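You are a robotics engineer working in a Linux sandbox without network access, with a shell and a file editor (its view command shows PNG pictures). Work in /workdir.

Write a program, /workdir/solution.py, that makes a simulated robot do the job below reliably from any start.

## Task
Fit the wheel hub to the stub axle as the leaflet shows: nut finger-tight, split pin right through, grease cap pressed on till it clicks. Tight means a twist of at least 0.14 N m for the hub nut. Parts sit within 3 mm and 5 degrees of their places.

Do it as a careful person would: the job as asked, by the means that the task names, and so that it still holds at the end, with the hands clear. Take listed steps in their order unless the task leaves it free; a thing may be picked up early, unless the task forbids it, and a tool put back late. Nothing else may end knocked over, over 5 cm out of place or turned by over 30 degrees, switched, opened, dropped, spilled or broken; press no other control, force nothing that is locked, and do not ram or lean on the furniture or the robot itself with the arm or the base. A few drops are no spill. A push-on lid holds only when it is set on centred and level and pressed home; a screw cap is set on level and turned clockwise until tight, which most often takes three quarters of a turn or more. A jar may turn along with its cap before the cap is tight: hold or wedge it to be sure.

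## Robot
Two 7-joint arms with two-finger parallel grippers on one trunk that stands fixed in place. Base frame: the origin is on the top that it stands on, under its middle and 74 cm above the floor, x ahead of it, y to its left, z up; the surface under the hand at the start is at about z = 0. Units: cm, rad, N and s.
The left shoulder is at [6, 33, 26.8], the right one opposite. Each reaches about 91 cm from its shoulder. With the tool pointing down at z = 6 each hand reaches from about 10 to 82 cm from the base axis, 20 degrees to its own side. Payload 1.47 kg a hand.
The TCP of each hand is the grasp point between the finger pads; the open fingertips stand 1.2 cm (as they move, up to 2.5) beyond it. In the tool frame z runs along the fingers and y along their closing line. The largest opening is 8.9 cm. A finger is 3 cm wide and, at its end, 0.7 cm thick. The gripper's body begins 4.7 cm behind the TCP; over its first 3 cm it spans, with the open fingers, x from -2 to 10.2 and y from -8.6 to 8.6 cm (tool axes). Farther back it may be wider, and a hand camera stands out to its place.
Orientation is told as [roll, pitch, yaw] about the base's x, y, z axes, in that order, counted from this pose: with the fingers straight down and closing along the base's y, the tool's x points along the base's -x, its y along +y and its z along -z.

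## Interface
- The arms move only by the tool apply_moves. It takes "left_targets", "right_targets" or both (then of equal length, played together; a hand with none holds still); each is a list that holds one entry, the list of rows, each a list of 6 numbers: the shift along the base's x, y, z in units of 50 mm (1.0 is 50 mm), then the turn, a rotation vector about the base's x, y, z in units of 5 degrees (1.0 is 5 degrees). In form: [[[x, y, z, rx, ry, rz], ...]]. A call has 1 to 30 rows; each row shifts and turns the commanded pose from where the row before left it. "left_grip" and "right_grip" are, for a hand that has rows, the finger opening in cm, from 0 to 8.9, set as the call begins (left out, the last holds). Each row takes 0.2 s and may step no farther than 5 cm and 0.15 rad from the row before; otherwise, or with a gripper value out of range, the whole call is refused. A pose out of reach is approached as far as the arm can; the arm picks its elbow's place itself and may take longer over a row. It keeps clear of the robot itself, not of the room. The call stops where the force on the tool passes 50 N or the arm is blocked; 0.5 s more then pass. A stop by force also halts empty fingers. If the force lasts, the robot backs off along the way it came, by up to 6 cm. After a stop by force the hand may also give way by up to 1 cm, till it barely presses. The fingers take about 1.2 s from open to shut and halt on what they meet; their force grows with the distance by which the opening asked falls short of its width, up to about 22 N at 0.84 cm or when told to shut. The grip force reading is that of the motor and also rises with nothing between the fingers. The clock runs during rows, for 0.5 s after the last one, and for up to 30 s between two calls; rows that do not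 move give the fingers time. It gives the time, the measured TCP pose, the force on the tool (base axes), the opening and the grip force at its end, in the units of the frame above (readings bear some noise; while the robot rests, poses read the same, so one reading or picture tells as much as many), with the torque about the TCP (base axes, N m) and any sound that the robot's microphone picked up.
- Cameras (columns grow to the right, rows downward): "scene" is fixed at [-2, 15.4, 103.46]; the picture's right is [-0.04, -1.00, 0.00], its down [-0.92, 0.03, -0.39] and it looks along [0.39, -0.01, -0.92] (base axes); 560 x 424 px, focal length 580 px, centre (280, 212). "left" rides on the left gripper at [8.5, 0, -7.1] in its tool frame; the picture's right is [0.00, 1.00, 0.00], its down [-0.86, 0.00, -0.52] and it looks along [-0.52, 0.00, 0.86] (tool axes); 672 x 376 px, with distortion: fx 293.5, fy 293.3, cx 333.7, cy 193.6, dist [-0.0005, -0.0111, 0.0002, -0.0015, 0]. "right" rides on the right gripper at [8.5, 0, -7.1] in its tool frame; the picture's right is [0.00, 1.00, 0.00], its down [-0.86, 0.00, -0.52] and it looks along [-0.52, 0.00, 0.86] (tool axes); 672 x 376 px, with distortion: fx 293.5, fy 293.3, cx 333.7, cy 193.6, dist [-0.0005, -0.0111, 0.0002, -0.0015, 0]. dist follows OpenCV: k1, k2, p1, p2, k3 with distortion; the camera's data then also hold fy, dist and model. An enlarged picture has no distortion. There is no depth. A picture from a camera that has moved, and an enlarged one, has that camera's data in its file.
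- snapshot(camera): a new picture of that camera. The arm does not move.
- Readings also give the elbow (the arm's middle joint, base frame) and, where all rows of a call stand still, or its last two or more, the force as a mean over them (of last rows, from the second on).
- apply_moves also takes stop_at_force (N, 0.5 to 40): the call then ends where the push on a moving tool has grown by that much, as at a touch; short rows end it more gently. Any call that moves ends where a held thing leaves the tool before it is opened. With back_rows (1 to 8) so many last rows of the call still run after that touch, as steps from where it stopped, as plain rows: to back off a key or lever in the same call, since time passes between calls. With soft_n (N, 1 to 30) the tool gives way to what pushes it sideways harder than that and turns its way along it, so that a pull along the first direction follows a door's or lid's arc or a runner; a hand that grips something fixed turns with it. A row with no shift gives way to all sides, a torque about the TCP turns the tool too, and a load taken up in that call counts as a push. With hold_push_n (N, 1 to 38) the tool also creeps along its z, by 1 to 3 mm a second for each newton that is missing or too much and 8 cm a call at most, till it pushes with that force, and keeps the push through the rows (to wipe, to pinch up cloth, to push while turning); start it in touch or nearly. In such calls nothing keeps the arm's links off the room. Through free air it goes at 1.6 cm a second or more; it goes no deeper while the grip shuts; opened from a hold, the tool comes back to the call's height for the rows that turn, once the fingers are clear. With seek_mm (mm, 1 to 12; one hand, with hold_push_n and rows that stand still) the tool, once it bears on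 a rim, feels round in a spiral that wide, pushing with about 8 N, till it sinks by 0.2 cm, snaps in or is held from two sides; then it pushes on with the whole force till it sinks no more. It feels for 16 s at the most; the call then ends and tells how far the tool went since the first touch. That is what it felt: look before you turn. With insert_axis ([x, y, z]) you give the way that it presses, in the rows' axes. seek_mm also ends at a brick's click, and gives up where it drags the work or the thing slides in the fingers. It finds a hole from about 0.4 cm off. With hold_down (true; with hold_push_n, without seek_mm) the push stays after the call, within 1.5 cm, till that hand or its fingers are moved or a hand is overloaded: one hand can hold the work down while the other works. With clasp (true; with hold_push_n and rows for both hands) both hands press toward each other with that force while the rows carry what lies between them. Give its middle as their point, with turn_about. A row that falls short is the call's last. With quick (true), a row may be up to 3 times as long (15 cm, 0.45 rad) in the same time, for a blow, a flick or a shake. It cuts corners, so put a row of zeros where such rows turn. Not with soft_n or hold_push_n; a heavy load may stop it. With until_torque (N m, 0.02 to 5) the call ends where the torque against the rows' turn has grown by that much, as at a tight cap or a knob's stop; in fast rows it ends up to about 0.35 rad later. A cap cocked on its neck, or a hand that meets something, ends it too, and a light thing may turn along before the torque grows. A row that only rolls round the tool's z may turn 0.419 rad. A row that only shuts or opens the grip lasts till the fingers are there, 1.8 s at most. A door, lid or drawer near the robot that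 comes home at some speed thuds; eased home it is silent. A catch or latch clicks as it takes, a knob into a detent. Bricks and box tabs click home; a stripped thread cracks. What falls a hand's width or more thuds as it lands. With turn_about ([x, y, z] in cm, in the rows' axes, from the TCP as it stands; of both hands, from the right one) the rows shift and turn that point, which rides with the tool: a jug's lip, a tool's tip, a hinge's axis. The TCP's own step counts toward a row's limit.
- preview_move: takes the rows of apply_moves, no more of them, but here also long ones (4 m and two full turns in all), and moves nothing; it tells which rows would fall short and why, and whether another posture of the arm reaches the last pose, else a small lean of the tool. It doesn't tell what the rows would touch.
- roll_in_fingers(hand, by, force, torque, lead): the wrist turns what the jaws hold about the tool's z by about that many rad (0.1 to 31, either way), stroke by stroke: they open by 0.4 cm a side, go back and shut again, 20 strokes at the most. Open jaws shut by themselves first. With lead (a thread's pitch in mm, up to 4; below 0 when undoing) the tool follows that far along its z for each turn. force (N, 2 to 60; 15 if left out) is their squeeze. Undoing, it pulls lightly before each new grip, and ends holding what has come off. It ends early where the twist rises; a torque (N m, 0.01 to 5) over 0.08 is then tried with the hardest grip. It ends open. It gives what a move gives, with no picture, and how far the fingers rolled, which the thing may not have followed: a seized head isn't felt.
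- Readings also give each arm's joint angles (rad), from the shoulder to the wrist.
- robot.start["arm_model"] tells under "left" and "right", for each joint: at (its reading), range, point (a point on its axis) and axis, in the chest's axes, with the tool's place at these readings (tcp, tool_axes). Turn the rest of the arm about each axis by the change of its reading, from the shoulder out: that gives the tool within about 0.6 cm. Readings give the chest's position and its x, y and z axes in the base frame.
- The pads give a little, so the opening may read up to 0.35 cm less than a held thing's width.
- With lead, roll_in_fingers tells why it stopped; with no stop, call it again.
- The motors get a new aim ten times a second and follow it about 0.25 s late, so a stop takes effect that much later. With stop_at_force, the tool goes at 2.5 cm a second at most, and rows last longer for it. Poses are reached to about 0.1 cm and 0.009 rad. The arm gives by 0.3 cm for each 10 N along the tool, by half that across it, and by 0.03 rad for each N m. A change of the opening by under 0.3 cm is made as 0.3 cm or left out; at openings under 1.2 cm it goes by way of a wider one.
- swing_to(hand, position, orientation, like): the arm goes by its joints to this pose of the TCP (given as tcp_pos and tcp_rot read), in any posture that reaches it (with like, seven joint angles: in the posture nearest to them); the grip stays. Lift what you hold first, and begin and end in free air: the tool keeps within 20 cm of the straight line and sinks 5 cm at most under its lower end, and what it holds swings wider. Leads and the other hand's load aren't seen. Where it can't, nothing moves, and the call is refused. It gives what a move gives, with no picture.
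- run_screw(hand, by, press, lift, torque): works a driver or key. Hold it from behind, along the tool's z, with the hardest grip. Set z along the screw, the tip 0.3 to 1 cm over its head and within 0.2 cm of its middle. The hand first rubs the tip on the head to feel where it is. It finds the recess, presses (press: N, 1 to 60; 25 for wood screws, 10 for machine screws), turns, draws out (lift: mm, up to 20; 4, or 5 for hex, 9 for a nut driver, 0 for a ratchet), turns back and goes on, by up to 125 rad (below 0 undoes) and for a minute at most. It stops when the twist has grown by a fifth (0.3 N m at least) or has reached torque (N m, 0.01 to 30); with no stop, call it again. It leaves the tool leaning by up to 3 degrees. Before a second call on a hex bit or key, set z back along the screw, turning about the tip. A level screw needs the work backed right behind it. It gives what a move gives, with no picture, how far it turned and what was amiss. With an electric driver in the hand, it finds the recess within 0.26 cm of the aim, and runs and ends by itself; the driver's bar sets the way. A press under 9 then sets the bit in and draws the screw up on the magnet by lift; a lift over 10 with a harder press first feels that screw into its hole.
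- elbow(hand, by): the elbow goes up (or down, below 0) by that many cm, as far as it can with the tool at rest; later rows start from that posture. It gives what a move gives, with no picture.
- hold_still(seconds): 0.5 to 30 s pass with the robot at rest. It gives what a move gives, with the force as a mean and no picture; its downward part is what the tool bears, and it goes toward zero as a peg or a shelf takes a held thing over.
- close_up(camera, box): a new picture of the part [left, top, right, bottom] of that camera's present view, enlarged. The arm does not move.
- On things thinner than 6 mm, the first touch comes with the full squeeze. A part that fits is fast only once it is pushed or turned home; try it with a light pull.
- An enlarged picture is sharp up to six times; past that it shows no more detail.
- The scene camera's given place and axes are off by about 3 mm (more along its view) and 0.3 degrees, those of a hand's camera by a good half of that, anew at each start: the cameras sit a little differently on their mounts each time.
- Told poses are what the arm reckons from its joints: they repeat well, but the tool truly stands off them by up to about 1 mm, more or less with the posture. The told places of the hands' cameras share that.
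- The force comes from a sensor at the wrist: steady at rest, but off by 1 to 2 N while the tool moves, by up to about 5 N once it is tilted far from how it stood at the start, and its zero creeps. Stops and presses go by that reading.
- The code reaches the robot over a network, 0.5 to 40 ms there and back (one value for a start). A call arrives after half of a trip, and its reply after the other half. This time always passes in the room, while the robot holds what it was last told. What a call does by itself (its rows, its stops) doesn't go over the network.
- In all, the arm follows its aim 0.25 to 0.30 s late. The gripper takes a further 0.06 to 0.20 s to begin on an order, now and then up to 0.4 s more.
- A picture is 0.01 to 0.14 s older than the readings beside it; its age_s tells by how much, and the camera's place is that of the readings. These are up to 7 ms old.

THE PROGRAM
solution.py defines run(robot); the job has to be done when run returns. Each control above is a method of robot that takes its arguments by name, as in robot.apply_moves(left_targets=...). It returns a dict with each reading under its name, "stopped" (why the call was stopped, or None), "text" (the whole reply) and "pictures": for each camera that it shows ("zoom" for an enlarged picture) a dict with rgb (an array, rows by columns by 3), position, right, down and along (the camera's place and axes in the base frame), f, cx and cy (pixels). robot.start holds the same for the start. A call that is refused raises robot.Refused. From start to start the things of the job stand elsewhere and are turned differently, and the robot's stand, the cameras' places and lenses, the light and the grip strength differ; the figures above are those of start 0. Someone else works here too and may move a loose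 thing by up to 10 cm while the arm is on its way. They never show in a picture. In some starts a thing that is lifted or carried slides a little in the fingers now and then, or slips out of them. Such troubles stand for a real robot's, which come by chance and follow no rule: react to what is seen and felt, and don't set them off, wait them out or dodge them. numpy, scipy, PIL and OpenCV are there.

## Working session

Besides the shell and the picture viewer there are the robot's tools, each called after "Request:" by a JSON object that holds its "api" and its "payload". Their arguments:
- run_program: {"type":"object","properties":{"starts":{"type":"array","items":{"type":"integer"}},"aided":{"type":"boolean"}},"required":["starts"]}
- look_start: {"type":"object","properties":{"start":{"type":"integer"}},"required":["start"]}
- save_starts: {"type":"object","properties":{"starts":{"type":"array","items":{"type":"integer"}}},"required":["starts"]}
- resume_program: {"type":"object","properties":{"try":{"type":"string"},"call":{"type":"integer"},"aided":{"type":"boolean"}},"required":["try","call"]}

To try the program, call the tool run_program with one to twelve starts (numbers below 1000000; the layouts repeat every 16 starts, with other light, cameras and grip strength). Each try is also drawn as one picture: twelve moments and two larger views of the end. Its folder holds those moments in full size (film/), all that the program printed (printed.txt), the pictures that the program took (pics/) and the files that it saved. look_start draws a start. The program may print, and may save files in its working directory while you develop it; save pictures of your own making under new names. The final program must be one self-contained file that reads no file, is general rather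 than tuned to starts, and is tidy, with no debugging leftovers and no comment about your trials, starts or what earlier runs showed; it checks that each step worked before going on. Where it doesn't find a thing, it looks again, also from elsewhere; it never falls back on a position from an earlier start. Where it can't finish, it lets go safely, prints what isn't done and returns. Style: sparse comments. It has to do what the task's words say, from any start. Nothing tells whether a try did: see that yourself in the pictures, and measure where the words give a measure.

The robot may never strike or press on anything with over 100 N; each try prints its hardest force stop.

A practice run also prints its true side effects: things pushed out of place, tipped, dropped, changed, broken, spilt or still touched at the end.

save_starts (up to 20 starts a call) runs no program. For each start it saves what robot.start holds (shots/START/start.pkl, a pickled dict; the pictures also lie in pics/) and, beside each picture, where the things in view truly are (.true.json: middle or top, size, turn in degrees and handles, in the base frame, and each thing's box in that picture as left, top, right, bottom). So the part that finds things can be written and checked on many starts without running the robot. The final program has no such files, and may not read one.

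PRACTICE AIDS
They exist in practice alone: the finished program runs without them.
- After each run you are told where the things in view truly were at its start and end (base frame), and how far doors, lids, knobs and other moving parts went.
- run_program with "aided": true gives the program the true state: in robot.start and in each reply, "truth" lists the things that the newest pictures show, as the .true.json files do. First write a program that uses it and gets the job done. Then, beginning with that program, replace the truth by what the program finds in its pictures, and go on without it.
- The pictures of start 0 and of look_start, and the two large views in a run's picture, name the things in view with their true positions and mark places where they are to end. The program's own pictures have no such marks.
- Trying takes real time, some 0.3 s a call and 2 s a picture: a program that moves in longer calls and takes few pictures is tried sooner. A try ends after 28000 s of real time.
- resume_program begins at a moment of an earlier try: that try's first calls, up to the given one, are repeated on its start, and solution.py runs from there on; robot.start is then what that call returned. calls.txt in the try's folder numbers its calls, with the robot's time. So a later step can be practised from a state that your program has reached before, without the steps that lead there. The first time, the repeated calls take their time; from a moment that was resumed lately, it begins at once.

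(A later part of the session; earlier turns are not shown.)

```bash
cd /workdir && cat src/h_job.py
```

```text
# ---------------------------------------------------------------- taking and holding

FINGER_HALF_WIDTH, PALM, HOVER, LOOK_HEIGHT = 1.5, 4.4, 7.0, 19.0


@dataclass
class Grasp:
    """A way to take a part; turn counts from the part's yaw where that matters, shift goes towards the camera."""
    kind: Kind
    arm: Arm
    turn: float
    lean: float = 0.0
    shift: float = 0.0
    by_wall = False

    @property
    def width(self):
        return self.kind.squeeze or self.kind.width

    @property
    def opening(self):
        return self.kind.width + (1.2 if self.kind.radius < 2.6 or self.kind is HUB else 1.5)

    @property
    def on_ground(self):
        return self.kind.tips[0] == 0 and not self.by_wall

    def yaw(self, thing):
        return self.turn + (thing.yaw if self.kind.marks else 0)

    def slant(self):
        """How much higher than their lowest corner the fingertips cross the part."""
        return (FINGER_HALF_WIDTH + self.shift * np.sign(self.lean)) * abs(np.sin(self.lean))

    def pose(self, thing):
        axes = tool_axes(self.yaw(thing), self.lean)
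        crossing = thing.foot + (self.kind.tips[0] + self.slant()) * UP
        return crossing + axes @ [self.shift, 0, -tip_reach(self.width)], axes

    def resembles(self, other):
        return self.arm is other.arm and self.lean == other.lean and abs(wrap(self.turn - other.turn)) < 0.6


class WallGrasp(Grasp):
    """For a bearing with its small end up, whose cone slips out of a grip across it: one finger's corner goes into the bore.

    Here shift, 1 or -1, tells on which side the wall is taken."""
    by_wall, width, opening = True, 0.78, 1.9

    def pose(self, thing):
        out, way = self.shift * heading(self.turn + PI / 2), np.sign(self.lean)
        axes = turned(0.14 * np.cross(out, UP)) @ tool_axes(self.turn, self.lean)
        bore = 1.345 if self.kind is LARGE else 0.9
        corner = thing.centre + bore * out - 0.26 * way * heading(self.turn) + (self.kind.height / 2 - 0.62) * UP
        return corner - axes @ [way * FINGER_HALF_WIDTH, -self.shift * self.width / 2, tip_reach(self.width)], axes


def grasps(arm, kind):
    """The ways to take such a part, each with what speaks against it."""
    if kind is PIN:
        ways = [(turn, lean * way, 1.25 * way) for turn, way in ((0, 1), (PI, -1)) for lean in (0, -0.15, -0.3)]
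    else:
        turns = np.arange(0, 2 * PI, PI / 2 if kind is HUB else PI / 36)
        shifts = (0,) if kind is HUB else (0, 0.4, 0.8, -0.4, -0.8)
        ways = product(turns, (0, 0.1, 0.2, 0.3, 0.4, -0.12), shifts)
    for way in ways:
        grasp = Grasp(kind, arm, *way)
        if kind.tips[0] + grasp.slant() <= kind.tips[1]:
            askew = abs(wrap(grasp.turn, PI / 3)) if kind is NUT else 0.1 * grasp.turn if kind is PIN else 0
            yield 8 * abs(grasp.lean) + (kind is not PIN) * abs(grasp.shift) + 6 * askew + 6 * (kind is LARGE), grasp
    if kind is LARGE:
        for way in product(np.arange(0, 2 * PI, PI / 18), (-0.65, 0.65), (1, -1)):
            yield 2.0 * (way[1] > 0), WallGrasp(kind, arm, *way)


@dataclass
class Hold:
    """How a part sits in the hand: its foot and its axes in the tool's frame."""
    grasp: Grasp
    offset: np.ndarray
    axes: np.ndarray

    @property
    def kind(self):
        return self.grasp.kind

    def foot(self, arm):
        return arm.position + arm.axes @ self.offset

    def tool_pose(self, foot, yaw):
        """Where the tool has to be for the part to stand upright there."""
        axes = turned(UP * yaw) @ self.axes.T
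        return foot - axes @ self.offset, axes

    def points(self):
        return self.offset + self.kind.hull @ self.axes.T


def refine(view, kind, foot, axes, frame, spread, shape=np.eye(3), hidden_by=None):
    """Fits the part's pose; spread bounds its shifts and tilts along the frame's axes and its turn about its own."""
    outline = kind.outline(view, foot, axes)
    outline = Outline(outline.points @ shape, outline.tangents @ shape)
    if hidden_by:
        outline = outline.pick(~hidden_by.hides(view.place, foot + outline.points @ axes.T))

    def pose(v):
        return foot + frame @ v[:3], turned(frame[:, :2] @ v[3:5]) @ axes @ turned(UP * v[5])

    fitted = pose(fit([(view, outline)], pose, np.maximum(spread, 1e-4)))
    return sharpness(view, outline, *fitted), *fitted


def best(fits):
    return max(fits, key=lambda entry: entry[0])


def measure_hold(arm, view, hold):
    """The hold as the picture shows it now, or None where the part does not show between the fingers."""
    kind, foot, axes = hold.kind, hold.foot(arm), arm.axes @ hold.axes
    ahead, across, down = arm.axes.T
    squash = arm.opening / kind.width if kind.squeeze else 1
    shape = hold.axes.T @ np.diag([1, squash, 1]) @ hold.axes
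    rims = kind.outline(view, foot, axes) if kind is PIN else circles(kind.rims, bearing((view.place - foot) @ axes))
    rims = Outline(rims.points @ shape, rims.tangents @ shape)

    def attempt(along, sink, pitch, tilt):
        pitched, found = turned(across * pitch) @ axes, foot
        for span, step in ((along, 0.1), (0.1, 0.03)):
            feet = lattice(found, (span, min(span, sink)), step, ahead, down)
            found = feet[search(view, rims, feet, 0.6 * step, pitched).argmax()]
        if kind.marks:
            turns = np.linspace(-0.2, 0.2, 21) if kind in (PIN, HUB) else np.arange(-0.5, 0.5, 0.03) * kind.period
            pitched = max((pitched @ turned(UP * turn) for turn in turns),
                          key=lambda turn: search(view, kind.marks, [found], 0.04, turn)[0])
        spread = [along, 0.06, max(sink, 0.02), 0, tilt, 0.1 * bool(kind.marks)]
        return refine(view, kind, found, pitched, arm.axes, spread, shape)

    if hold.grasp.by_wall:
        feet = [place_rims(view, kind.rims, foot - sag * UP, 0.6) for sag in (0, 0.2)]
        quality, foot, axes = best(refine(view, kind, foot, axes, np.eye(3), [0.2, 0.2, 0.08, 0.04, 0.04, 0]) for foot in feet)
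    else:
        as_taken = attempt(1.2 if kind is PIN else 0.2, 0, 0, 0.005)
        slid = best(attempt(1.2, 1.0, pitch, 0.1) for pitch in (0, 0.15, -0.15, 0.35, -0.35))
        quality, foot, axes = slid if slid[0] > as_taken[0] + 0.12 else as_taken
    return Hold(hold.grasp, arm.axes.T @ (foot - arm.position), arm.axes.T @ axes) if quality > 0.3 else None


class Handling(Bench):
    """Taking parts up, carrying them and putting them down."""

    def __init__(self, robot):
        super().__init__(robot)
        self.way_back, self.last_seen = None, None

    def plan_grasp(self, thing, tried):
        """The best way to take the thing with either arm, if there is room for one."""
        kind, ways = thing.kind, []
        for arm in self.arms:
            outward = arm.outward_yaw(thing.foot)
            for cost, grasp in grasps(arm, kind):
                roll = abs(wrap(outward - grasp.yaw(thing)))
                cost += 0.15 * roll + sum(3 * grasp.resembles(other) + 0.7 * (other.arm is arm) for other in tried)
                ways.append((cost + (0 if arm is self.arm else 4 if arm.axle is not None else 5), grasp))
        solids = {arm: self.obstacles(arm, thing) for arm in self.arms}
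        if self.arm.position[2] < 50:
            solids[self.other(self.arm)][-1] = column(self.arm.home, 11.0, 110, 57)
        least, chosen = np.inf, None
        for cost, grasp in sorted(ways, key=lambda way: way[0]):
            if cost >= least:
                break
            arm, (position, axes) = grasp.arm, grasp.pose(thing)
            hover = position - HOVER * axes[:, 2]
            if not (arm.can_take(position, axes) and arm.can_take(hover, axes)):
                continue
            cost += arm.strain(position, axes)
            points, crowding = hand_points([grasp.opening, grasp.width]), 0
            cost += np.clip(-3 * clearance(position + points @ axes.T, MAST_FITTINGS), 0, 6)
            for place in (position, (position + hover) / 2, hover, hover + 4 * UP, hover + 8 * UP):
                gap = arm.clearance(place, axes, points, solids[arm])
                crowding = max(crowding, np.interp(gap, [-0.6, 0, 0.3, 0.8, 2], [30, 8, 3, 0.8, 0], left=np.inf))
                if cost + crowding >= least:
                    break
            else:
                least, chosen = cost + crowding, grasp
        return chosen

    def approach(self, kind, tried):
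        """Brings the open hand over the part and looks at it closely; gives the part and the grasp."""
        for _ in range(4):
            thing = self.loose[kind]
            grasp = self.plan_grasp(thing, tried)
            if grasp is None:
                break
            tried.append(grasp)
            self.use(grasp.arm)
            position, axes = grasp.pose(thing)
            self.travel(position - HOVER * axes[:, 2], axes, grasp.opening)
            view = self.arm.close_up(thing.middle + kind.height * 0.6 * UP, max(thing.radius, 2) + 1.3)
            seen = recognise(view, kind, thing.foot, 1.4, 0.02 if kind is PIN else 0.15)
            if seen.quality < 0.35:
                break
            if kind.marks:
                seen.yaw = thing.yaw + wrap(seen.yaw - thing.yaw, kind.period)
            self.loose[kind] = seen
            if flat(seen.foot - thing.foot) < 0.6 and abs(seen.yaw - thing.yaw) < 0.2:
                return seen, grasp
            tried.pop()
        self.last_seen = self.loose.pop(kind).middle
        raise Trouble(f"the {kind.name} cannot be taken where it was seen")

    def pick(self, kind, tried):
        """Takes the part off the bench; low parts are taken with the fingertips felt down to the ground."""
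        thing, grasp = self.approach(kind, tried)
        arm = self.arm
        position, axes = grasp.pose(thing)
        down, draw_in = axes[:, 2], tip_reach(grasp.width) - tip_reach(grasp.opening)
        if not arm.move(position - (HOVER - 1) * down, axes):
            raise Trouble(f"the hand could not get at the {kind.name}")
        feel = (draw_in + 0.45) * grasp.on_ground
        through = (arm.move(position - 0.8 * down, step=0.5, stop_at_force=5) and arm.trim()
                   and arm.move(position + feel * down, step=0.12, stop_at_force=2.5))
        short = (position - arm.position) @ down + draw_in * grasp.on_ground
        self.last_seen = None
        del self.loose[kind]
        if not through and (not arm.stopped or short > (0.35 if feel else 0.2)):
            arm.shift(-HOVER * down)
            raise Trouble(f"the hand could not get at the {kind.name}")
        if not through:
            arm.shift(-max(draw_in + 0.04, 0) * down * (kind is not PIN))
            thing.foot[2] += short * abs(down[2]) * grasp.on_ground
        elif feel:
            arm.move(position)
        hold = self.take_hold(thing, grasp)
        self.way_back = arm.aim, arm.aim_axes, grasp.opening
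        if kind.squeeze:
            with suppress(Dropped):  # squashed rubber settles in the fingers as it comes off the bench
                arm.shift(-0.4 * down)
        if not (arm.holding() and arm.shift(-HOVER * down, step=1.5)):
            raise Trouble(f"the {kind.name} could not be lifted")
        return hold

    def take_hold(self, thing, grasp):
        arm, kind = self.arm, thing.kind
        arm.grip(kind.squeeze)
        if not arm.holding() or not -0.8 < arm.opening - grasp.width < 0.5:
            arm.grip(grasp.opening)
            arm.shift(-HOVER * arm.aim_axes[:, 2])
            raise Trouble(f"the fingers missed the {kind.name}")
        offset = arm.axes.T @ (thing.foot - arm.position) * [1, grasp.by_wall, 1]
        axes = turned(thing.tilt) @ turned(UP * (thing.yaw if kind.marks else grasp.yaw(thing)))
        hold = Hold(grasp, offset, arm.axes.T @ axes)
        self.load = hold.points()
        return hold

    def put_back(self):
        """Sets down what the hand holds, where it came from if that can be reached, and lets go."""
        arm = self.arm
        with suppress(Dropped):
            arm.play([np.zeros(6)] * 6)
            if arm.holding():
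                opening = arm.opening + 1.2
                if self.way_back:
                    position, axes, opening = self.way_back
                    try:
                        self.travel(position - HOVER * axes[:, 2], axes)
                    except HeldUp:
                        position = at_height(arm.aim, 2.5)
                    arm.move(position, step=0.3, stop_at_force=3)
                arm.grip(opening)
                arm.shift(-HOVER * arm.aim_axes[:, 2])
        self.way_back, self.load = None, np.zeros((0, 3))

    def check_hold(self, hold):
        arm, kind = self.arm, hold.kind
        if arm.holding():
            centre = hold.foot(arm) + arm.axes @ hold.axes @ [EYE_TO_MIDDLE * (kind is PIN), 0, kind.height * 0.6]
            hold = measure_hold(arm, arm.close_up(centre, max(kind.radius, 2.0) + 0.8), hold)
            if hold:
                return hold
        raise Trouble(f"the {kind.name} is not in the hand as it should be")

    def line_up(self, hold, foot, yaw):
        """Measures the part in the hand and sets it upright there, until no more than a small move is left."""
        for _ in range(3):
            hold = self.check_hold(hold)
            position, axes = hold.tool_pose(foot, yaw)
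            close = self.arm.at(position, axes, 0.4)
            self.arm.move(position, axes, step=0.5)
            if close:
                break
        self.arm.trim()
        return hold

    def awkwardness(self, position, axes):
        """What speaks against that pose of the hand near the axle."""
        arm = self.arm
        gap = arm.clearance(at_height(position, 11), axes, hand_points([6.0]), self.room)
        roll = abs(arm.posture(position, axes)[0][6])
        return 0.3 * roll + arm.strain(position, axes) + max(0, 2 - gap) + 50 * (not arm.can_take(position, axes))

    def bring(self, hold, place, yaws):
        """Brings the part to place(yaw) at the best of the yaws and measures it there; gives the hold and the yaw."""
        yaw = min(yaws, key=lambda yaw: yaws[yaw] + self.awkwardness(*hold.tool_pose(place(yaw), yaw)))
        self.travel(*hold.tool_pose(place(yaw), yaw))
        return self.line_up(hold, place(yaw), yaw), yaw

    def let_go(self, hold):
        self.arm.grip(min(hold.grasp.opening, hold.kind.width + 0.9))
        self.way_back, self.load = None, np.zeros((0, 3))
        self.arm.move(at_height(self.arm.aim, LOOK_HEIGHT), step=1.5)
```

```bash
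cd /workdir && cat src/i_job.py
```

```text
# ---------------------------------------------------------------- the job

NUT_SEAT, THREAD_LEAD, TIGHT = 10.7, 0.15, 0.27
HUB_TOP, JOURNAL_TOP, PLATE_TOP = HUB.seat + HUB.height, 8.3, 4.18
PIN_PAST_MIDDLE = 0.12


def fit_on_axle(view, kind, axle, seat):
    """The part where it fits best on the axle, at its seat or caught higher up."""
    shaft = None if kind is CAP else column(axle, 0.8, AXLE_TOP)
    rims = circles(kind.rims, bearing(view.place - axle))

    def attempt(foot, tilt, spread):
        axes = turned(tilt)
        if kind.marks:
            axes = max((axes @ turned(UP * yaw) for yaw in np.arange(0, kind.period, 0.02)),
                       key=lambda turn: search(view, kind.marks, [foot], 0.05, turn)[0])
        return refine(view, kind, foot, axes, np.eye(3), spread + [0.1 * bool(kind.marks)], hidden_by=shaft)

    starts = []
    for tilt, towards in [(0, 0), *product((0.14, 0.27), np.arange(12) * PI / 6)]:
        span = (AXLE_TOP - seat - 0.3) / 2
        feet = lattice(axle + (AXLE_TOP - span) * UP, (span, 0.15 * bool(tilt)), 0.075, UP, heading(towards))
        scores = search(view, rims, feet, 0.06, turned(tilt * heading(towards + PI / 2)))
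        starts.append((scores.max(), feet[scores.argmax()], tilt * heading(towards + PI / 2)))
    starts.sort(key=lambda start: -start[0])
    caught = best(attempt(foot, tilt, [0.08, 0.08, 0.2, 0.1, 0.1]) for _, foot, tilt in starts[:6])
    seated = attempt(place_rims(view, kind.rims, axle + seat * UP, 0), 0 * UP, [0.1, 0.1, 0.05, 0.005, 0.005])
    quality, foot, axes = caught if caught[0] > max(seated[0] + 0.18, 0.56) else seated
    return Thing(kind, foot, bearing(axes[:, 0]), quality, np.cross(UP, axes[:, 2]))


def fit_in_hole(view, axle, yaw):
    """The split pin where it fits best in the axle's hole, pointing about that way."""
    eyes = lattice(axle + PIN.seat * UP - 2.1 * heading(yaw), (1.0, 0.3), 0.04, heading(yaw), heading(yaw + PI / 2))
    fits = []
    for roll in (0, 0.26, -0.26):
        rolled = turned([roll, 0, 0])
        eye = eyes[search(view, circles(PIN.rims), eyes, 0.04, turned(UP * yaw) @ rolled).argmax()]
        for axes in (turned(UP * yaw), turned(UP * bearing(axle - eye))):
            fits.append(refine(view, PIN, eye, axes @ rolled, axes, [0.15, 0.1, 0.02, 0.05, 0.02, 0.05],
                               hidden_by=column(axle, 1.0, AXLE_TOP)))
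    quality, eye, axes = best(fits)
    return Thing(PIN, eye, bearing(axes[:, 0]), quality)


class Job(Rescue):
    def __init__(self, robot):
        super().__init__(robot)
        self.nut, self.clicks_before_cap = None, None

    def square_yaws(self, kind):
        """The yaws at which the part is in its place and the fingers pass between the hub's studs."""
        step = kind.period or (PI / 2 if HUB not in self.to_fit else PI / 12)
        return self.hole + np.arange(0, 2 * PI - 0.1, step)

    def easiest(self, position, yaws):
        """The upright tool's axes at the yaw that suits the arm best there."""
        return min(map(tool_axes, yaws), key=lambda axes: self.awkwardness(position, axes)
                   + 0.2 * np.linalg.norm(turn_between(self.arm.aim_axes, axes)))

    def lowest(self, grasp, axes):
        """How low the tool can go on the axle before its palm or its fingertips land."""
        ground = AXLE_TOP if grasp.by_wall else HUB_TOP if grasp.kind in (SMALL, WASHER) else 0
        tips = (hand_points([grasp.width]) @ axes[2]).min()
        return self.arm.axle[2] + max(AXLE_TOP - PALM, ground + 0.08 - tips)

    def lower(self, hold, yaw):
        """Threads the part down the axle as far as it and the hand can go; where it catches, lines it up anew."""
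        arm, kind = self.arm, hold.kind
        over = arm.axle + (AXLE_TOP + 0.8) * UP
        end = HUB_TOP + 0.05 if kind is RING else kind.seat - 0.3
        for attempt in range(7):
            aside = 0.1 * (attempt > 1) * heading(1.26 * attempt)
            position, axes = hold.tool_pose(arm.axle + aside + end * UP, yaw)
            position[2] = max(position[2], self.lowest(hold.grasp, axes))
            arm.move(at_height(position, arm.aim[2]))
            for force in (4, 7):
                arm.move(position, step=0.3, stop_at_force=force)
                if arm.position[2] < position[2] + 0.5:
                    return
            arm.move(at_height(arm.aim, hold.tool_pose(over, yaw)[0][2]), step=0.5, stop_at_force=12)
            hold = self.line_up(hold, over, yaw)
        raise Trouble(f"the {kind.name} does not go down the axle")

    def look_at_axle(self, height, half):
        """A close picture of the axle at that height, from over it with the hand open."""
        arm = self.arm
        position = arm.axle + LOOK_HEIGHT * UP
        if np.linalg.norm(arm.position - position) > 2 or flat(arm.axes[:, 2]) > 0.45:
            self.travel(position, self.easiest(position, self.square_yaws(HUB)), 6.0)
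        elif arm.opening < 4:
            arm.grip(6.0)
        return arm.close_up(arm.axle + height * UP, half)

    def on_axle(self, kind, seat):
        """The part as it shows on the axle (None if it does not), and whether it sits at that height."""
        view = self.look_at_axle((seat + kind.height + AXLE_TOP) / 2, max(kind.radius + 1, (AXLE_TOP - seat) / 2))
        axle = self.arm.axle if kind is CAP else axle_in(view, self.arm.axle)
        thing = fit_on_axle(view, kind, axle, seat)
        if thing.quality < 0.42:
            return None, False
        square = kind not in (HUB, LOCK) or abs(wrap(thing.yaw - self.hole, kind.period)) < 0.08
        return thing, square and not self.caught(thing, seat) and flat(thing.foot - axle) < 0.25

    def caught(self, thing, seat):
        return abs(thing.foot[2] - self.arm.axle[2] - seat) > 0.25 or flat(thing.up) > 0.08

    def press_down(self, thing):
        """Sets a cocked part level with a light push of both fingertips, astride the axle."""
        arm, kind = self.arm, thing.kind
        floor = max(kind.seat + kind.height - 0.2, {LARGE: JOURNAL_TOP + 0.15, SMALL: HUB_TOP + 0.1}.get(kind, 0))
        end = arm.axle + max(floor + tip_reach(kind.astride), AXLE_TOP - PALM) * UP
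        yaws = bearing(thing.up) + np.array([PI, -PI]) / 2
        if kind is RING or flat(thing.up) < 0.04:
            yaws = sorted(self.square_yaws(kind), key=lambda yaw: abs(wrap(yaw - yaws[0], PI)))[:2]
        self.travel(at_height(end, LOOK_HEIGHT), self.easiest(end, yaws), kind.astride)
        top = thing.foot[2] + kind.height + kind.radius * flat(thing.up)
        arm.move(at_height(end, max(end[2], top + tip_reach(kind.astride) + 0.5)), step=0.5, stop_at_force=4)
        arm.move(end, step=0.15, stop_at_force=8)
        arm.move(at_height(end, LOOK_HEIGHT), step=1.5)

    def push(self, point, way, run_up):
        """Pushes sideways with the edge of the shut fingertips, until that has come to the point."""
        arm = self.arm
        end = point - FINGER_HALF_WIDTH * way + tip_reach(0) * UP
        start = end - run_up * way
        self.travel(at_height(start, LOOK_HEIGHT), self.easiest(start, bearing(way) + np.array([0, PI])), 0)
        if arm.move(start, step=0.4, stop_at_force=3) and arm.trim():
            arm.move(end, step=0.1, stop_at_force=4)
            arm.move(start, step=0.5)
        arm.move(at_height(arm.aim, LOOK_HEIGHT), step=1.5)

    def nudge(self, seal):
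        """Pushes the seal's low side in, where it lies askew on its seat and out of reach of a grip."""
        out = unit(at_height(seal.up if flat(seal.up) > 0.04 else seal.foot - self.arm.axle, 0))
        self.push(self.arm.axle + (SEAL.radius - 0.1) * out + (PLATE_TOP + 0.15) * UP, -out, 1.0)

    def seat_on_axle(self, kind):
        """As on_axle, after helping the part down where it has caught."""
        thing, sits = self.on_axle(kind, kind.seat)
        for _ in range(3):
            if thing is None or not self.caught(thing, kind.seat):
                break
            (self.nudge if kind is SEAL and thing.foot[2] < 6 else self.press_down)(thing)
            thing, sits = self.on_axle(kind, kind.seat)
        return thing, sits

    def retake(self, thing):
        """Takes hold of a part that hangs on the axle, across the way that it leans."""
        arm, kind = self.arm, thing.kind
        ways = [Grasp(kind, arm, yaw - self.hole * bool(kind.marks)) for yaw in self.square_yaws(kind)]
        grasp = min(ways, key=lambda grasp: self.awkwardness(*grasp.pose(thing)) + 30 * abs(grasp.pose(thing)[1][:, 1] @ thing.up))
        position, axes = grasp.pose(thing)
        position[2] = max(position[2] - 0.4 * grasp.on_ground, self.lowest(grasp, axes))
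        self.travel(at_height(position, LOOK_HEIGHT), axes, grasp.opening)
        arm.move(position, step=0.4, stop_at_force=3)
        return self.take_hold(thing, grasp)

    def left_at_axle(self, kind, tried):
        """Whether the last attempt ended at the axle without the part in the hand."""
        return tried and kind not in self.loose and flat(self.arm.position - self.axle) < 12

    def slide_on(self, kind, tried):
        """Threads the part on to the axle, from the bench or from where it has caught, and checks that it sits."""
        thing, sits = self.seat_on_axle(kind) if self.left_at_axle(kind, tried) else (None, False)
        if not sits:
            hold = self.retake(thing) if thing else self.take(kind, tried)
            hold, yaw = self.bring(hold, lambda _: self.arm.axle + (AXLE_TOP + 0.8) * UP, dict.fromkeys(self.square_yaws(kind), 0))
            self.lower(hold, yaw)
            self.let_go(hold)
            thing, sits = self.seat_on_axle(kind)
        if not sits:
            raise Trouble(f"the {kind.name} does not sit in its place")
        return thing

    def tighten(self, nut):
        """Runs the nut down stroke by stroke, then turns it on until the twist is well over what is asked."""
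        arm = self.arm
        position, points = arm.axle + (NUT_SEAT + 0.35 + tip_reach(NUT.width)) * UP, hand_points([3.5])
        outward = arm.outward_yaw(arm.axle)
        rolls = np.linspace(-WRIST_RANGE, WRIST_RANGE, 30)
        clear = [arm.clearance(position, tool_axes(outward - roll), points, self.room) > 0 for roll in rolls]
        runs, _ = ndimage.label(clear)
        first, last = rolls[runs == np.bincount(runs, clear).argmax()][[0, -1]] + [0.1, -0.1]
        roll = first + (outward - nut.yaw - first) % NUT.period
        self.travel(position + 3 * UP, tool_axes(outward - roll), 3.5)
        if not arm.move(position, step=0.4, stop_at_force=4):
            raise Trouble("the fingers do not get round the hub nut")
        total, full = 0.0, 2 * PI * (NUT.seat - NUT_SEAT) / THREAD_LEAD
        while total < 1.6 * full:
            arm.grip(0)
            if not arm.holding():
                raise Trouble("the fingers missed the hub nut")
            slack, stroke = arm.reading("moment")[2], last - roll
            free = arm.roll(-stroke, 0.4 if total + stroke < 0.85 * full else 0.15,
                            -THREAD_LEAD * stroke / (2 * PI), until_torque=0.12)
            tight = not free and self.nip_up(slack)
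            now = roll + stroke + wrap(outward - yaw_and_lean(arm.axes)[0] - roll - stroke)
            total += max(now - roll, 0.5)
            arm.grip(3.5)
            if tight:
                arm.move(at_height(arm.aim, LOOK_HEIGHT), step=1.5)
                return
            roll = first + (now - first) % NUT.period
            arm.roll(now - roll, rise=position[2] - arm.aim[2])
            if not arm.at(position, tool_axes(outward - roll), 0.1):
                arm.move(position, tool_axes(outward - roll))
        raise Trouble("the hub nut does not come tight")

    def nip_up(self, slack):
        arm = self.arm
        for _ in range(12):
            arm.play([[0, 0, 0, 0, 0, -0.05]] + [np.zeros(6)] * 2)
            twist = arm.reading("moment")[2] - slack
            if twist > TIGHT or twist < 0.06:
                break
        return twist > 0.18

    def fit_nut(self, tried):
        self.nut = self.nut or self.slide_on(NUT, tried)
        self.tighten(self.nut)
        self.nut, sits = self.on_axle(NUT, NUT_SEAT)
        if not sits:
            raise Trouble("the hub nut is not down on its washer")
        return self.nut

    def insert_pin(self, hold):
        arm, axle = self.arm, self.arm.axle

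        def eye(yaw, past, height=HOLE_HEIGHT):
            return axle + (past - EYE_TO_MIDDLE) * heading(yaw) + (height - PIN.height / 2) * UP

        hold, yaw = self.bring(hold, lambda yaw: eye(yaw, -4.0, HOLE_HEIGHT + 1.2), {self.hole: 0, self.hole + PI: 5})
        aside = heading(yaw + PI / 2)
        axle = axle_in(arm.close_up(axle + AXLE_TOP * UP, 2), axle)
        for up, left in ((0, 0), (0.15, 0), (-0.15, 0), (0, 0.13), (0, -0.13), (0.3, 0), (-0.28, 0)):
            miss = up * UP + left * aside
            arm.move(*hold.tool_pose(eye(yaw, -3.5) + miss, yaw), step=0.5)
            if arm.move(*hold.tool_pose(eye(yaw, -1.0) + miss, yaw), step=0.15, stop_at_force=4):
                break
        else:
            arm.move(*hold.tool_pose(eye(yaw, -4.0), yaw), step=0.5)
            raise Trouble("the split pin does not go into its hole")
        arm.move(*hold.tool_pose(eye(yaw, PIN_PAST_MIDDLE) + miss, yaw), step=0.12, stop_at_force=4)
        arm.shift(-0.13 * UP)
        self.let_go(hold)

    def pin_in_hole(self):
        """The pin as it shows in its hole (None if it does not), and how much farther it has to go."""
        view = self.look_at_axle(HOLE_HEIGHT, 3.2)
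        axle = axle_in(view, self.arm.axle)
        pin = max((fit_in_hole(view, axle, self.hole + turn) for turn in (0, PI)), key=lambda pin: pin.quality)
        return pin if pin.quality > 0.25 else None, PIN_PAST_MIDDLE - (pin.middle - axle) @ heading(pin.yaw)

    def fit_pin(self, tried):
        pin, short = self.pin_in_hole() if self.left_at_axle(PIN, tried) else (None, 0)
        if pin is None:
            self.insert_pin(self.take(PIN, tried))
            pin, short = self.pin_in_hole()
        for within in (0.11, 0.14, 0.17):
            if pin and abs(short) > within:
                way = np.sign(short) * heading(pin.yaw)
                self.push(pin.middle + (abs(short) - pin.radius) * way - 0.3 * UP, way, abs(short) + 0.6)
                pin, short = self.pin_in_hole()
        if pin is None or abs(short) > 0.2:
            raise Trouble("the split pin is not right through its hole")
        return pin

    def fit_cap(self, tried):
        if not tried:
            self.clicks_before_cap = sum(arm.clicks for arm in self.arms)
        cap = self.slide_on(CAP, tried)
        arm = self.arm
        over = arm.axle + (CAP.seat + CAP.height + tip_reach(0) + 0.4) * UP
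        arm.move(at_height(over, arm.aim[2]), tool_axes(yaw_and_lean(arm.aim_axes)[0]))
        arm.grip(0)
        arm.move(over)
        for force in (20, 30, 38):
            arm.play([np.zeros(6)] * 10, hold_push_n=force)
            clicked = sum(arm.clicks for arm in self.arms) > self.clicks_before_cap
            if clicked:
                break
        arm.move(at_height(arm.aim, LOOK_HEIGHT), step=1.5)
        if not clicked:
            raise Trouble("the grease cap did not click home")
        return cap

    def fit(self, kind):
        special = {NUT: self.fit_nut, PIN: self.fit_pin, CAP: self.fit_cap}
        tried, lost = [], 0
        for attempts_left in reversed(range(10)):
            try:
                thing = special[kind](tried) if kind in special else self.slide_on(kind, tried)
                break
            except (Trouble, self.arm.robot.Refused) as trouble:
                self.put_back()
                lost += isinstance(trouble, Lost)
                if not attempts_left or lost > 1:
                    raise
                if isinstance(trouble, Lost):
                    self.look_at_axle(AXLE_TOP, 5)
        self.stack += solids_of(thing)
        self.fitted.append(thing)
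        self.to_fit.remove(kind)


def run(robot):
    job = Job(robot)
    try:
        job.find_fixtures()
        job.find_parts()
        for kind in ORDER:
            job.fit(kind)
    except (Trouble, robot.Refused) as trouble:
        print(f"Stopped: {trouble}. Not fitted: {', '.join(kind.name for kind in job.to_fit)}.")
    try:
        job.park()
    except (Trouble, robot.Refused) as trouble:
        print(f"The hand is not drawn back all the way: {trouble}.")
```

```bash
cd /workdir && grep EXP runs/048_start80/log.txt | cut -c1-200; cat dev/log.py
```

```text
1115.7 EXP A 0 0 0 True dz-0.04 o3.96 Fz2.2 up o3.96 hi o3.96 tilt180 z3.1
1137.4 EXP A 0.3 0 0 True dz-0.04 o3.96 Fz0.4 up o3.96 hi o3.96 tilt179 z3.1
1160.5 EXP A 0.6 0 0 True dz-0.09 o3.92 Fz4.3 up o3.8 hi o3.8 tilt179 z2.8
1183.4 EXP W 0.65 0.35 0.14 True dz-0.03 o0.76 Fz-0.6 up o0.76 hi o0.76 tilt180 z3.2
1198.5 EXP W 0.65 0.35 0.28 True dz0.09 o0.0 Fz2.8 DROPPED
1221.8 EXP W 0.65 0.35 0.0 True dz-0.06 o0.8 Fz1.1 up o0.8 hi o0.8 tilt175 z3.3
1226.7 EXP ended {'name': 'small taper bearing', 'centre': [43.7, 26.5, 0.9], 'size': [4.1, 4.1, 1.4], 'yaw': 96.0, 'tilt': 175, 'foot_top_z': [0.0, 1.8]}


import pickle,functools,traceback
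np.set_printoptions(precision=2,suppress=True,linewidth=200)
LOG=open('log.txt','w'); JOB=[None]; VIEWS=[]; TRUE={}
def L(*a): print(f"{JOB[0].arm.readings.get('time_s',0):6.1f}" if JOB[0] else '',*a,file=LOG,flush=True)
def short(x):
    if isinstance(x,Kind): return x.name
    if isinstance(x,Thing): return f'<{x.kind.name} {x.foot} {np.degrees(x.yaw):.1f} q{x.quality:.2f}'+(f' t{np.degrees(np.linalg.norm(x.tilt)):.0f}>' if np.linalg.norm(x.tilt)>0.01 else '>')
    if isinstance(x,Grasp): return f'<{x.arm.side}{" WALL"*x.by_wall} turn {np.degrees(x.turn):.0f} lean {x.lean} shift {x.shift}>'
    if isinstance(x,Hold): return f'<hold {x.offset} pitch {np.degrees(np.arctan2(x.axes[0,2],-x.axes[2,2])):.1f} yaw {np.degrees(np.arctan2(x.axes[1,0],-x.axes[0,0])):.1f}>'
    if isinstance(x,Snatch): return f'<snatch {x.position} {np.degrees(yaw_and_lean(x.axes))} w{x.width:.1f}>'
    if isinstance(x,Arm): return x.side
    if isinstance(x,View): return ''
    if isinstance(x,(tuple,list)): return ' '.join(short(y) for y in x)
    if isinstance(x,float): return f'{x:.2f}'
    return str(x)
def state(a=None):
    a=a or JOB[0].arm; return f"p{a.position} F{a.reading('ft_force')} Mz{a.reading('moment')[2]} o{a.opening} g{a.reading('finger_force')}"
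def true(kind):
    key={'grease seal':'seal','large bearing':'large','small bearing':'small','bearing spacer':'spacer'}.get(kind.name,kind.name)
    return ' '.join(f"TRUE {t['centre']} z{t['foot_top_z']} yaw {t['yaw']} tilt {t['tilt']}" for n,t in TRUE.items() if key in n)
def spy(owner,name,extra=None):
    f=getattr(owner,name) if owner else globals()[name]
    @functools.wraps(f)
    def g(*a,**k):
        try: r=f(*a,**k)
        except Trouble as e:
            if not getattr(e,'told',0): L('TROUBLE in',name,':',e,state()); print('TROUBLE',JOB[0].arm.readings.get('time_s'),e); e.told=1
            raise
        if extra is not False: L(name,'->',short(r),extra(*a) if extra else '')
        return r
    setattr(owner,name,g) if owner else globals().__setitem__(name,g)
_init=Job.__init__
class Tap:
    def __init__(s,r): s.r=r; s.start=r.start; s.Refused=r.Refused; s.n=0
    def __getattr__(s,n):
        def call(**k):
            s.n+=1
            try: r=getattr(s.r,n)(**k)
            except s.Refused as e: L('   refused',n,str(e)[:200]); raise
            t=r.get('truth') or []
            for x in (t['things'] if isinstance(t,dict) else t): TRUE[x['name']]=x
            odd=[l[:150] for l in r['text'].split('\n') if any(w in l for w in('heard','out of reach','stopped','left the','slip'))]
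            side='left' if 'left_targets' in k or k.get('hand')=='left' else 'right'
            if odd: L(f'   #{s.n}',n,r.get(side+'_tcp_pos'),'F',r.get(side+'_ft_force'),[o.replace('the force on the tool changed by as much as was asked','touch').split('; the comm')[0] for o in odd])
            return r
        return call
def init(s,robot): _init(s,Tap(robot)); JOB[0]=s
Job.__init__=init
_cu=Arm.close_up
def cu(s,*a):
    v=_cu(s,*a); VIEWS.append((s.robot.n,s.bench,s.position,s.axes,s.opening,{k:x for k,x in v.__dict__.items() if k not in('tint','bare','smoothed','rgb','blue','light')})); pickle.dump(VIEWS,open('views.pkl','wb')); return v
Arm.close_up=cu
Q=[]
_rf=refine
def refine(*a,**k):
    r=_rf(*a,**k); Q.append((r[0],r[1],np.degrees(np.arccos(min(1,r[2][2,2]))))); return r
def qs():
    if not Q: return ''
    f=lambda q:f'{q[0]:.2f}{q[1]}t{q[2]:.0f}'
    s='A'+f(Q[0])+(' B'+f(max(Q[1:],key=lambda q:q[0])) if Q[1:] else ''); Q.clear(); return s
N=lambda: f'#{JOB[0].arm.robot.n}'
spy(Bench,'calibrate',lambda s:f'{s.arm.side} {s.arm.axle} {np.degrees(s.hole):.1f} {s.arm.mount_error*[1,1,1,100,100,100]}')
spy(Bench,'look_round',lambda s:f'{N()} missing {[k.name for k in s.to_fit if k not in s.loose]}')
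spy(Bench,'note',lambda s,t:N()+short(t))
for n in('travel','touch'): spy(Bench,n,False)
for n in('recover','take','seize'): spy(Job,n,False)
spy(Job,'track_down',lambda s,k,n:N()+' '+true(k)); spy(None,'fit_stray',lambda v,k,p,sp,*a:f'{N()} n{len(v)} at {p} span {sp:.1f}')
spy(Job,'plan_snatch'); spy(Job,'turn_up',lambda *a:N()+state()); spy(Job,'tip_rest',lambda *a:N()+state()); spy(Job,'set_down',lambda s,p,o:f'{N()} at {p} {np.degrees(yaw_and_lean(s.arm.aim_axes))}')
spy(Bench,'get_free',lambda s:state()+str(s.arm.reading('joint angles'))); spy(Job,'retake',lambda *a:state())
spy(Job,'plan_grasp'); spy(Job,'approach',lambda s,k,t:N()+' '+true(k)); spy(Job,'pick',lambda *a:state())
spy(None,'measure_hold',lambda a,v,h:f'{N()} {qs()} o{a.opening} g{a.reading("finger_force")} was {h.offset} '+true(h.kind))
spy(None,'axle_in',lambda v,a:f'from {a}')
spy(Job,'lower',lambda s,h,y:f'foot {h.foot(s.arm)-s.arm.axle} '+state())
spy(Job,'on_axle',lambda s,k,z:f'{N()} {qs()} '+true(k)); spy(Job,'nip_up',lambda *a:state()); spy(Job,'put_back',lambda s:N())
for n in('slide_on','tighten','fit_nut','fit_cap','bring','check_hold'): spy(Job,n,False)
spy(Job,'pin_in_hole',lambda s:N()+qs()+true(PIN)); spy(Job,'fit_pin',False); spy(Job,'insert_pin',lambda *a:state())
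for n in('press_down','nudge','push'): spy(Job,n,lambda *a:N())
spy(Job,'fit',lambda s,k:f'======== {k.name} {N()}')

def enc(x):
    if isinstance(x,Kind): return ('@kind',x.name)
    if isinstance(x,Thing): return ('@thing',enc(x.kind),x.foot.tolist(),float(x.yaw),float(x.quality),[float(t) for t in x.tilt])
    if isinstance(x,Solid): return ('@solid',x.normals.tolist(),x.offsets.tolist())
    if isinstance(x,np.ndarray): return ('@arr',x.tolist(),x.shape)
    if isinstance(x,dict): return ('@dict',[(enc(k),enc(v)) for k,v in x.items()])
    if isinstance(x,(list,tuple)): return ('@list',[enc(y) for y in x])
    return x.item() if isinstance(x,np.generic) else x
def dec(x):
    if not isinstance(x,tuple): return x
    t=x[0]
    if t=='@kind': return next(k for k in ORDER if k.name==x[1])
    if t=='@thing': return Thing(dec(x[1]),np.array(x[2]),*x[3:])
    if t=='@solid': return Solid(np.array(x[1]),np.array(x[2]))
    if t=='@arr': return np.array(x[1]).reshape(x[2])
    if t=='@dict': return {dec(k):dec(v) for k,v in x[1]}
    return [dec(y) for y in x[1]]
def dump(job,name):
    d={k:v for k,v in job.__dict__.items() if k not in('arms','arm')}; d['i']=job.arms.index(job.arm); d['n']=job.arm.robot.n; d['A']=[]
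    for a in job.arms:
        e={k:v for k,v in a.__dict__.items() if k not in('robot','readings','lens')}; e['lens']={k:v for k,v in a.lens.items() if k!='rgb'}
        e['readings']={k:v for k,v in a.readings.items() if k not in('pictures','truth')}; d['A'].append(e)
    open(f'state_{name}.txt','w').write(repr(enc(d)))
def restore(robot,text):
    d=dec(eval(text)); job=Job.__new__(Job); tap=Tap(robot); tap.n=d.pop('n'); job.arms=[]
    for e in d.pop('A'):
        a=Arm.__new__(Arm); a.__dict__.update(e); a.robot=tap; a.lens['rgb']=np.zeros((376,672,3),np.uint8); job.arms.append(a)
    job.arm=job.arms[d.pop('i')]; job.__dict__.update(d); JOB[0]=job; return job
_fit=Job.fit
def fit_(s,k):
    dump(s,k.name.split()[-2]+k.name.split()[-1]); L('state',k.name,N()); return _fit(s,k)
Job.fit=fit_
_run=run
def run(robot):
    try: _run(robot)
    except Exception as e:
        L('CRASH',traceback.format_exc()[-900:]); print('CRASH',repr(e)[:100])
CAP_S=[2200]
_tg=Tap.__getattr__
def tg(s,n):
    if JOB[0] and JOB[0].arm.readings.get('time_s',0)>CAP_S[0]: raise RuntimeError('time cap')
    return _tg(s,n)
Tap.__getattr__=tg
def truth_of(kind):
    key={'grease seal':'seal','large bearing':'large','small bearing':'small','bearing spacer':'spacer'}.get(kind.name,kind.name)
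    return next((t for n,t in TRUE.items() if key in n),None)
def resync(job,robot):
    for a in job.arms: a.readings=robot.start; a.aim,a.aim_axes=a.position,a.axes
    CAP_S[0]=robot.start['time_s']+1500
```

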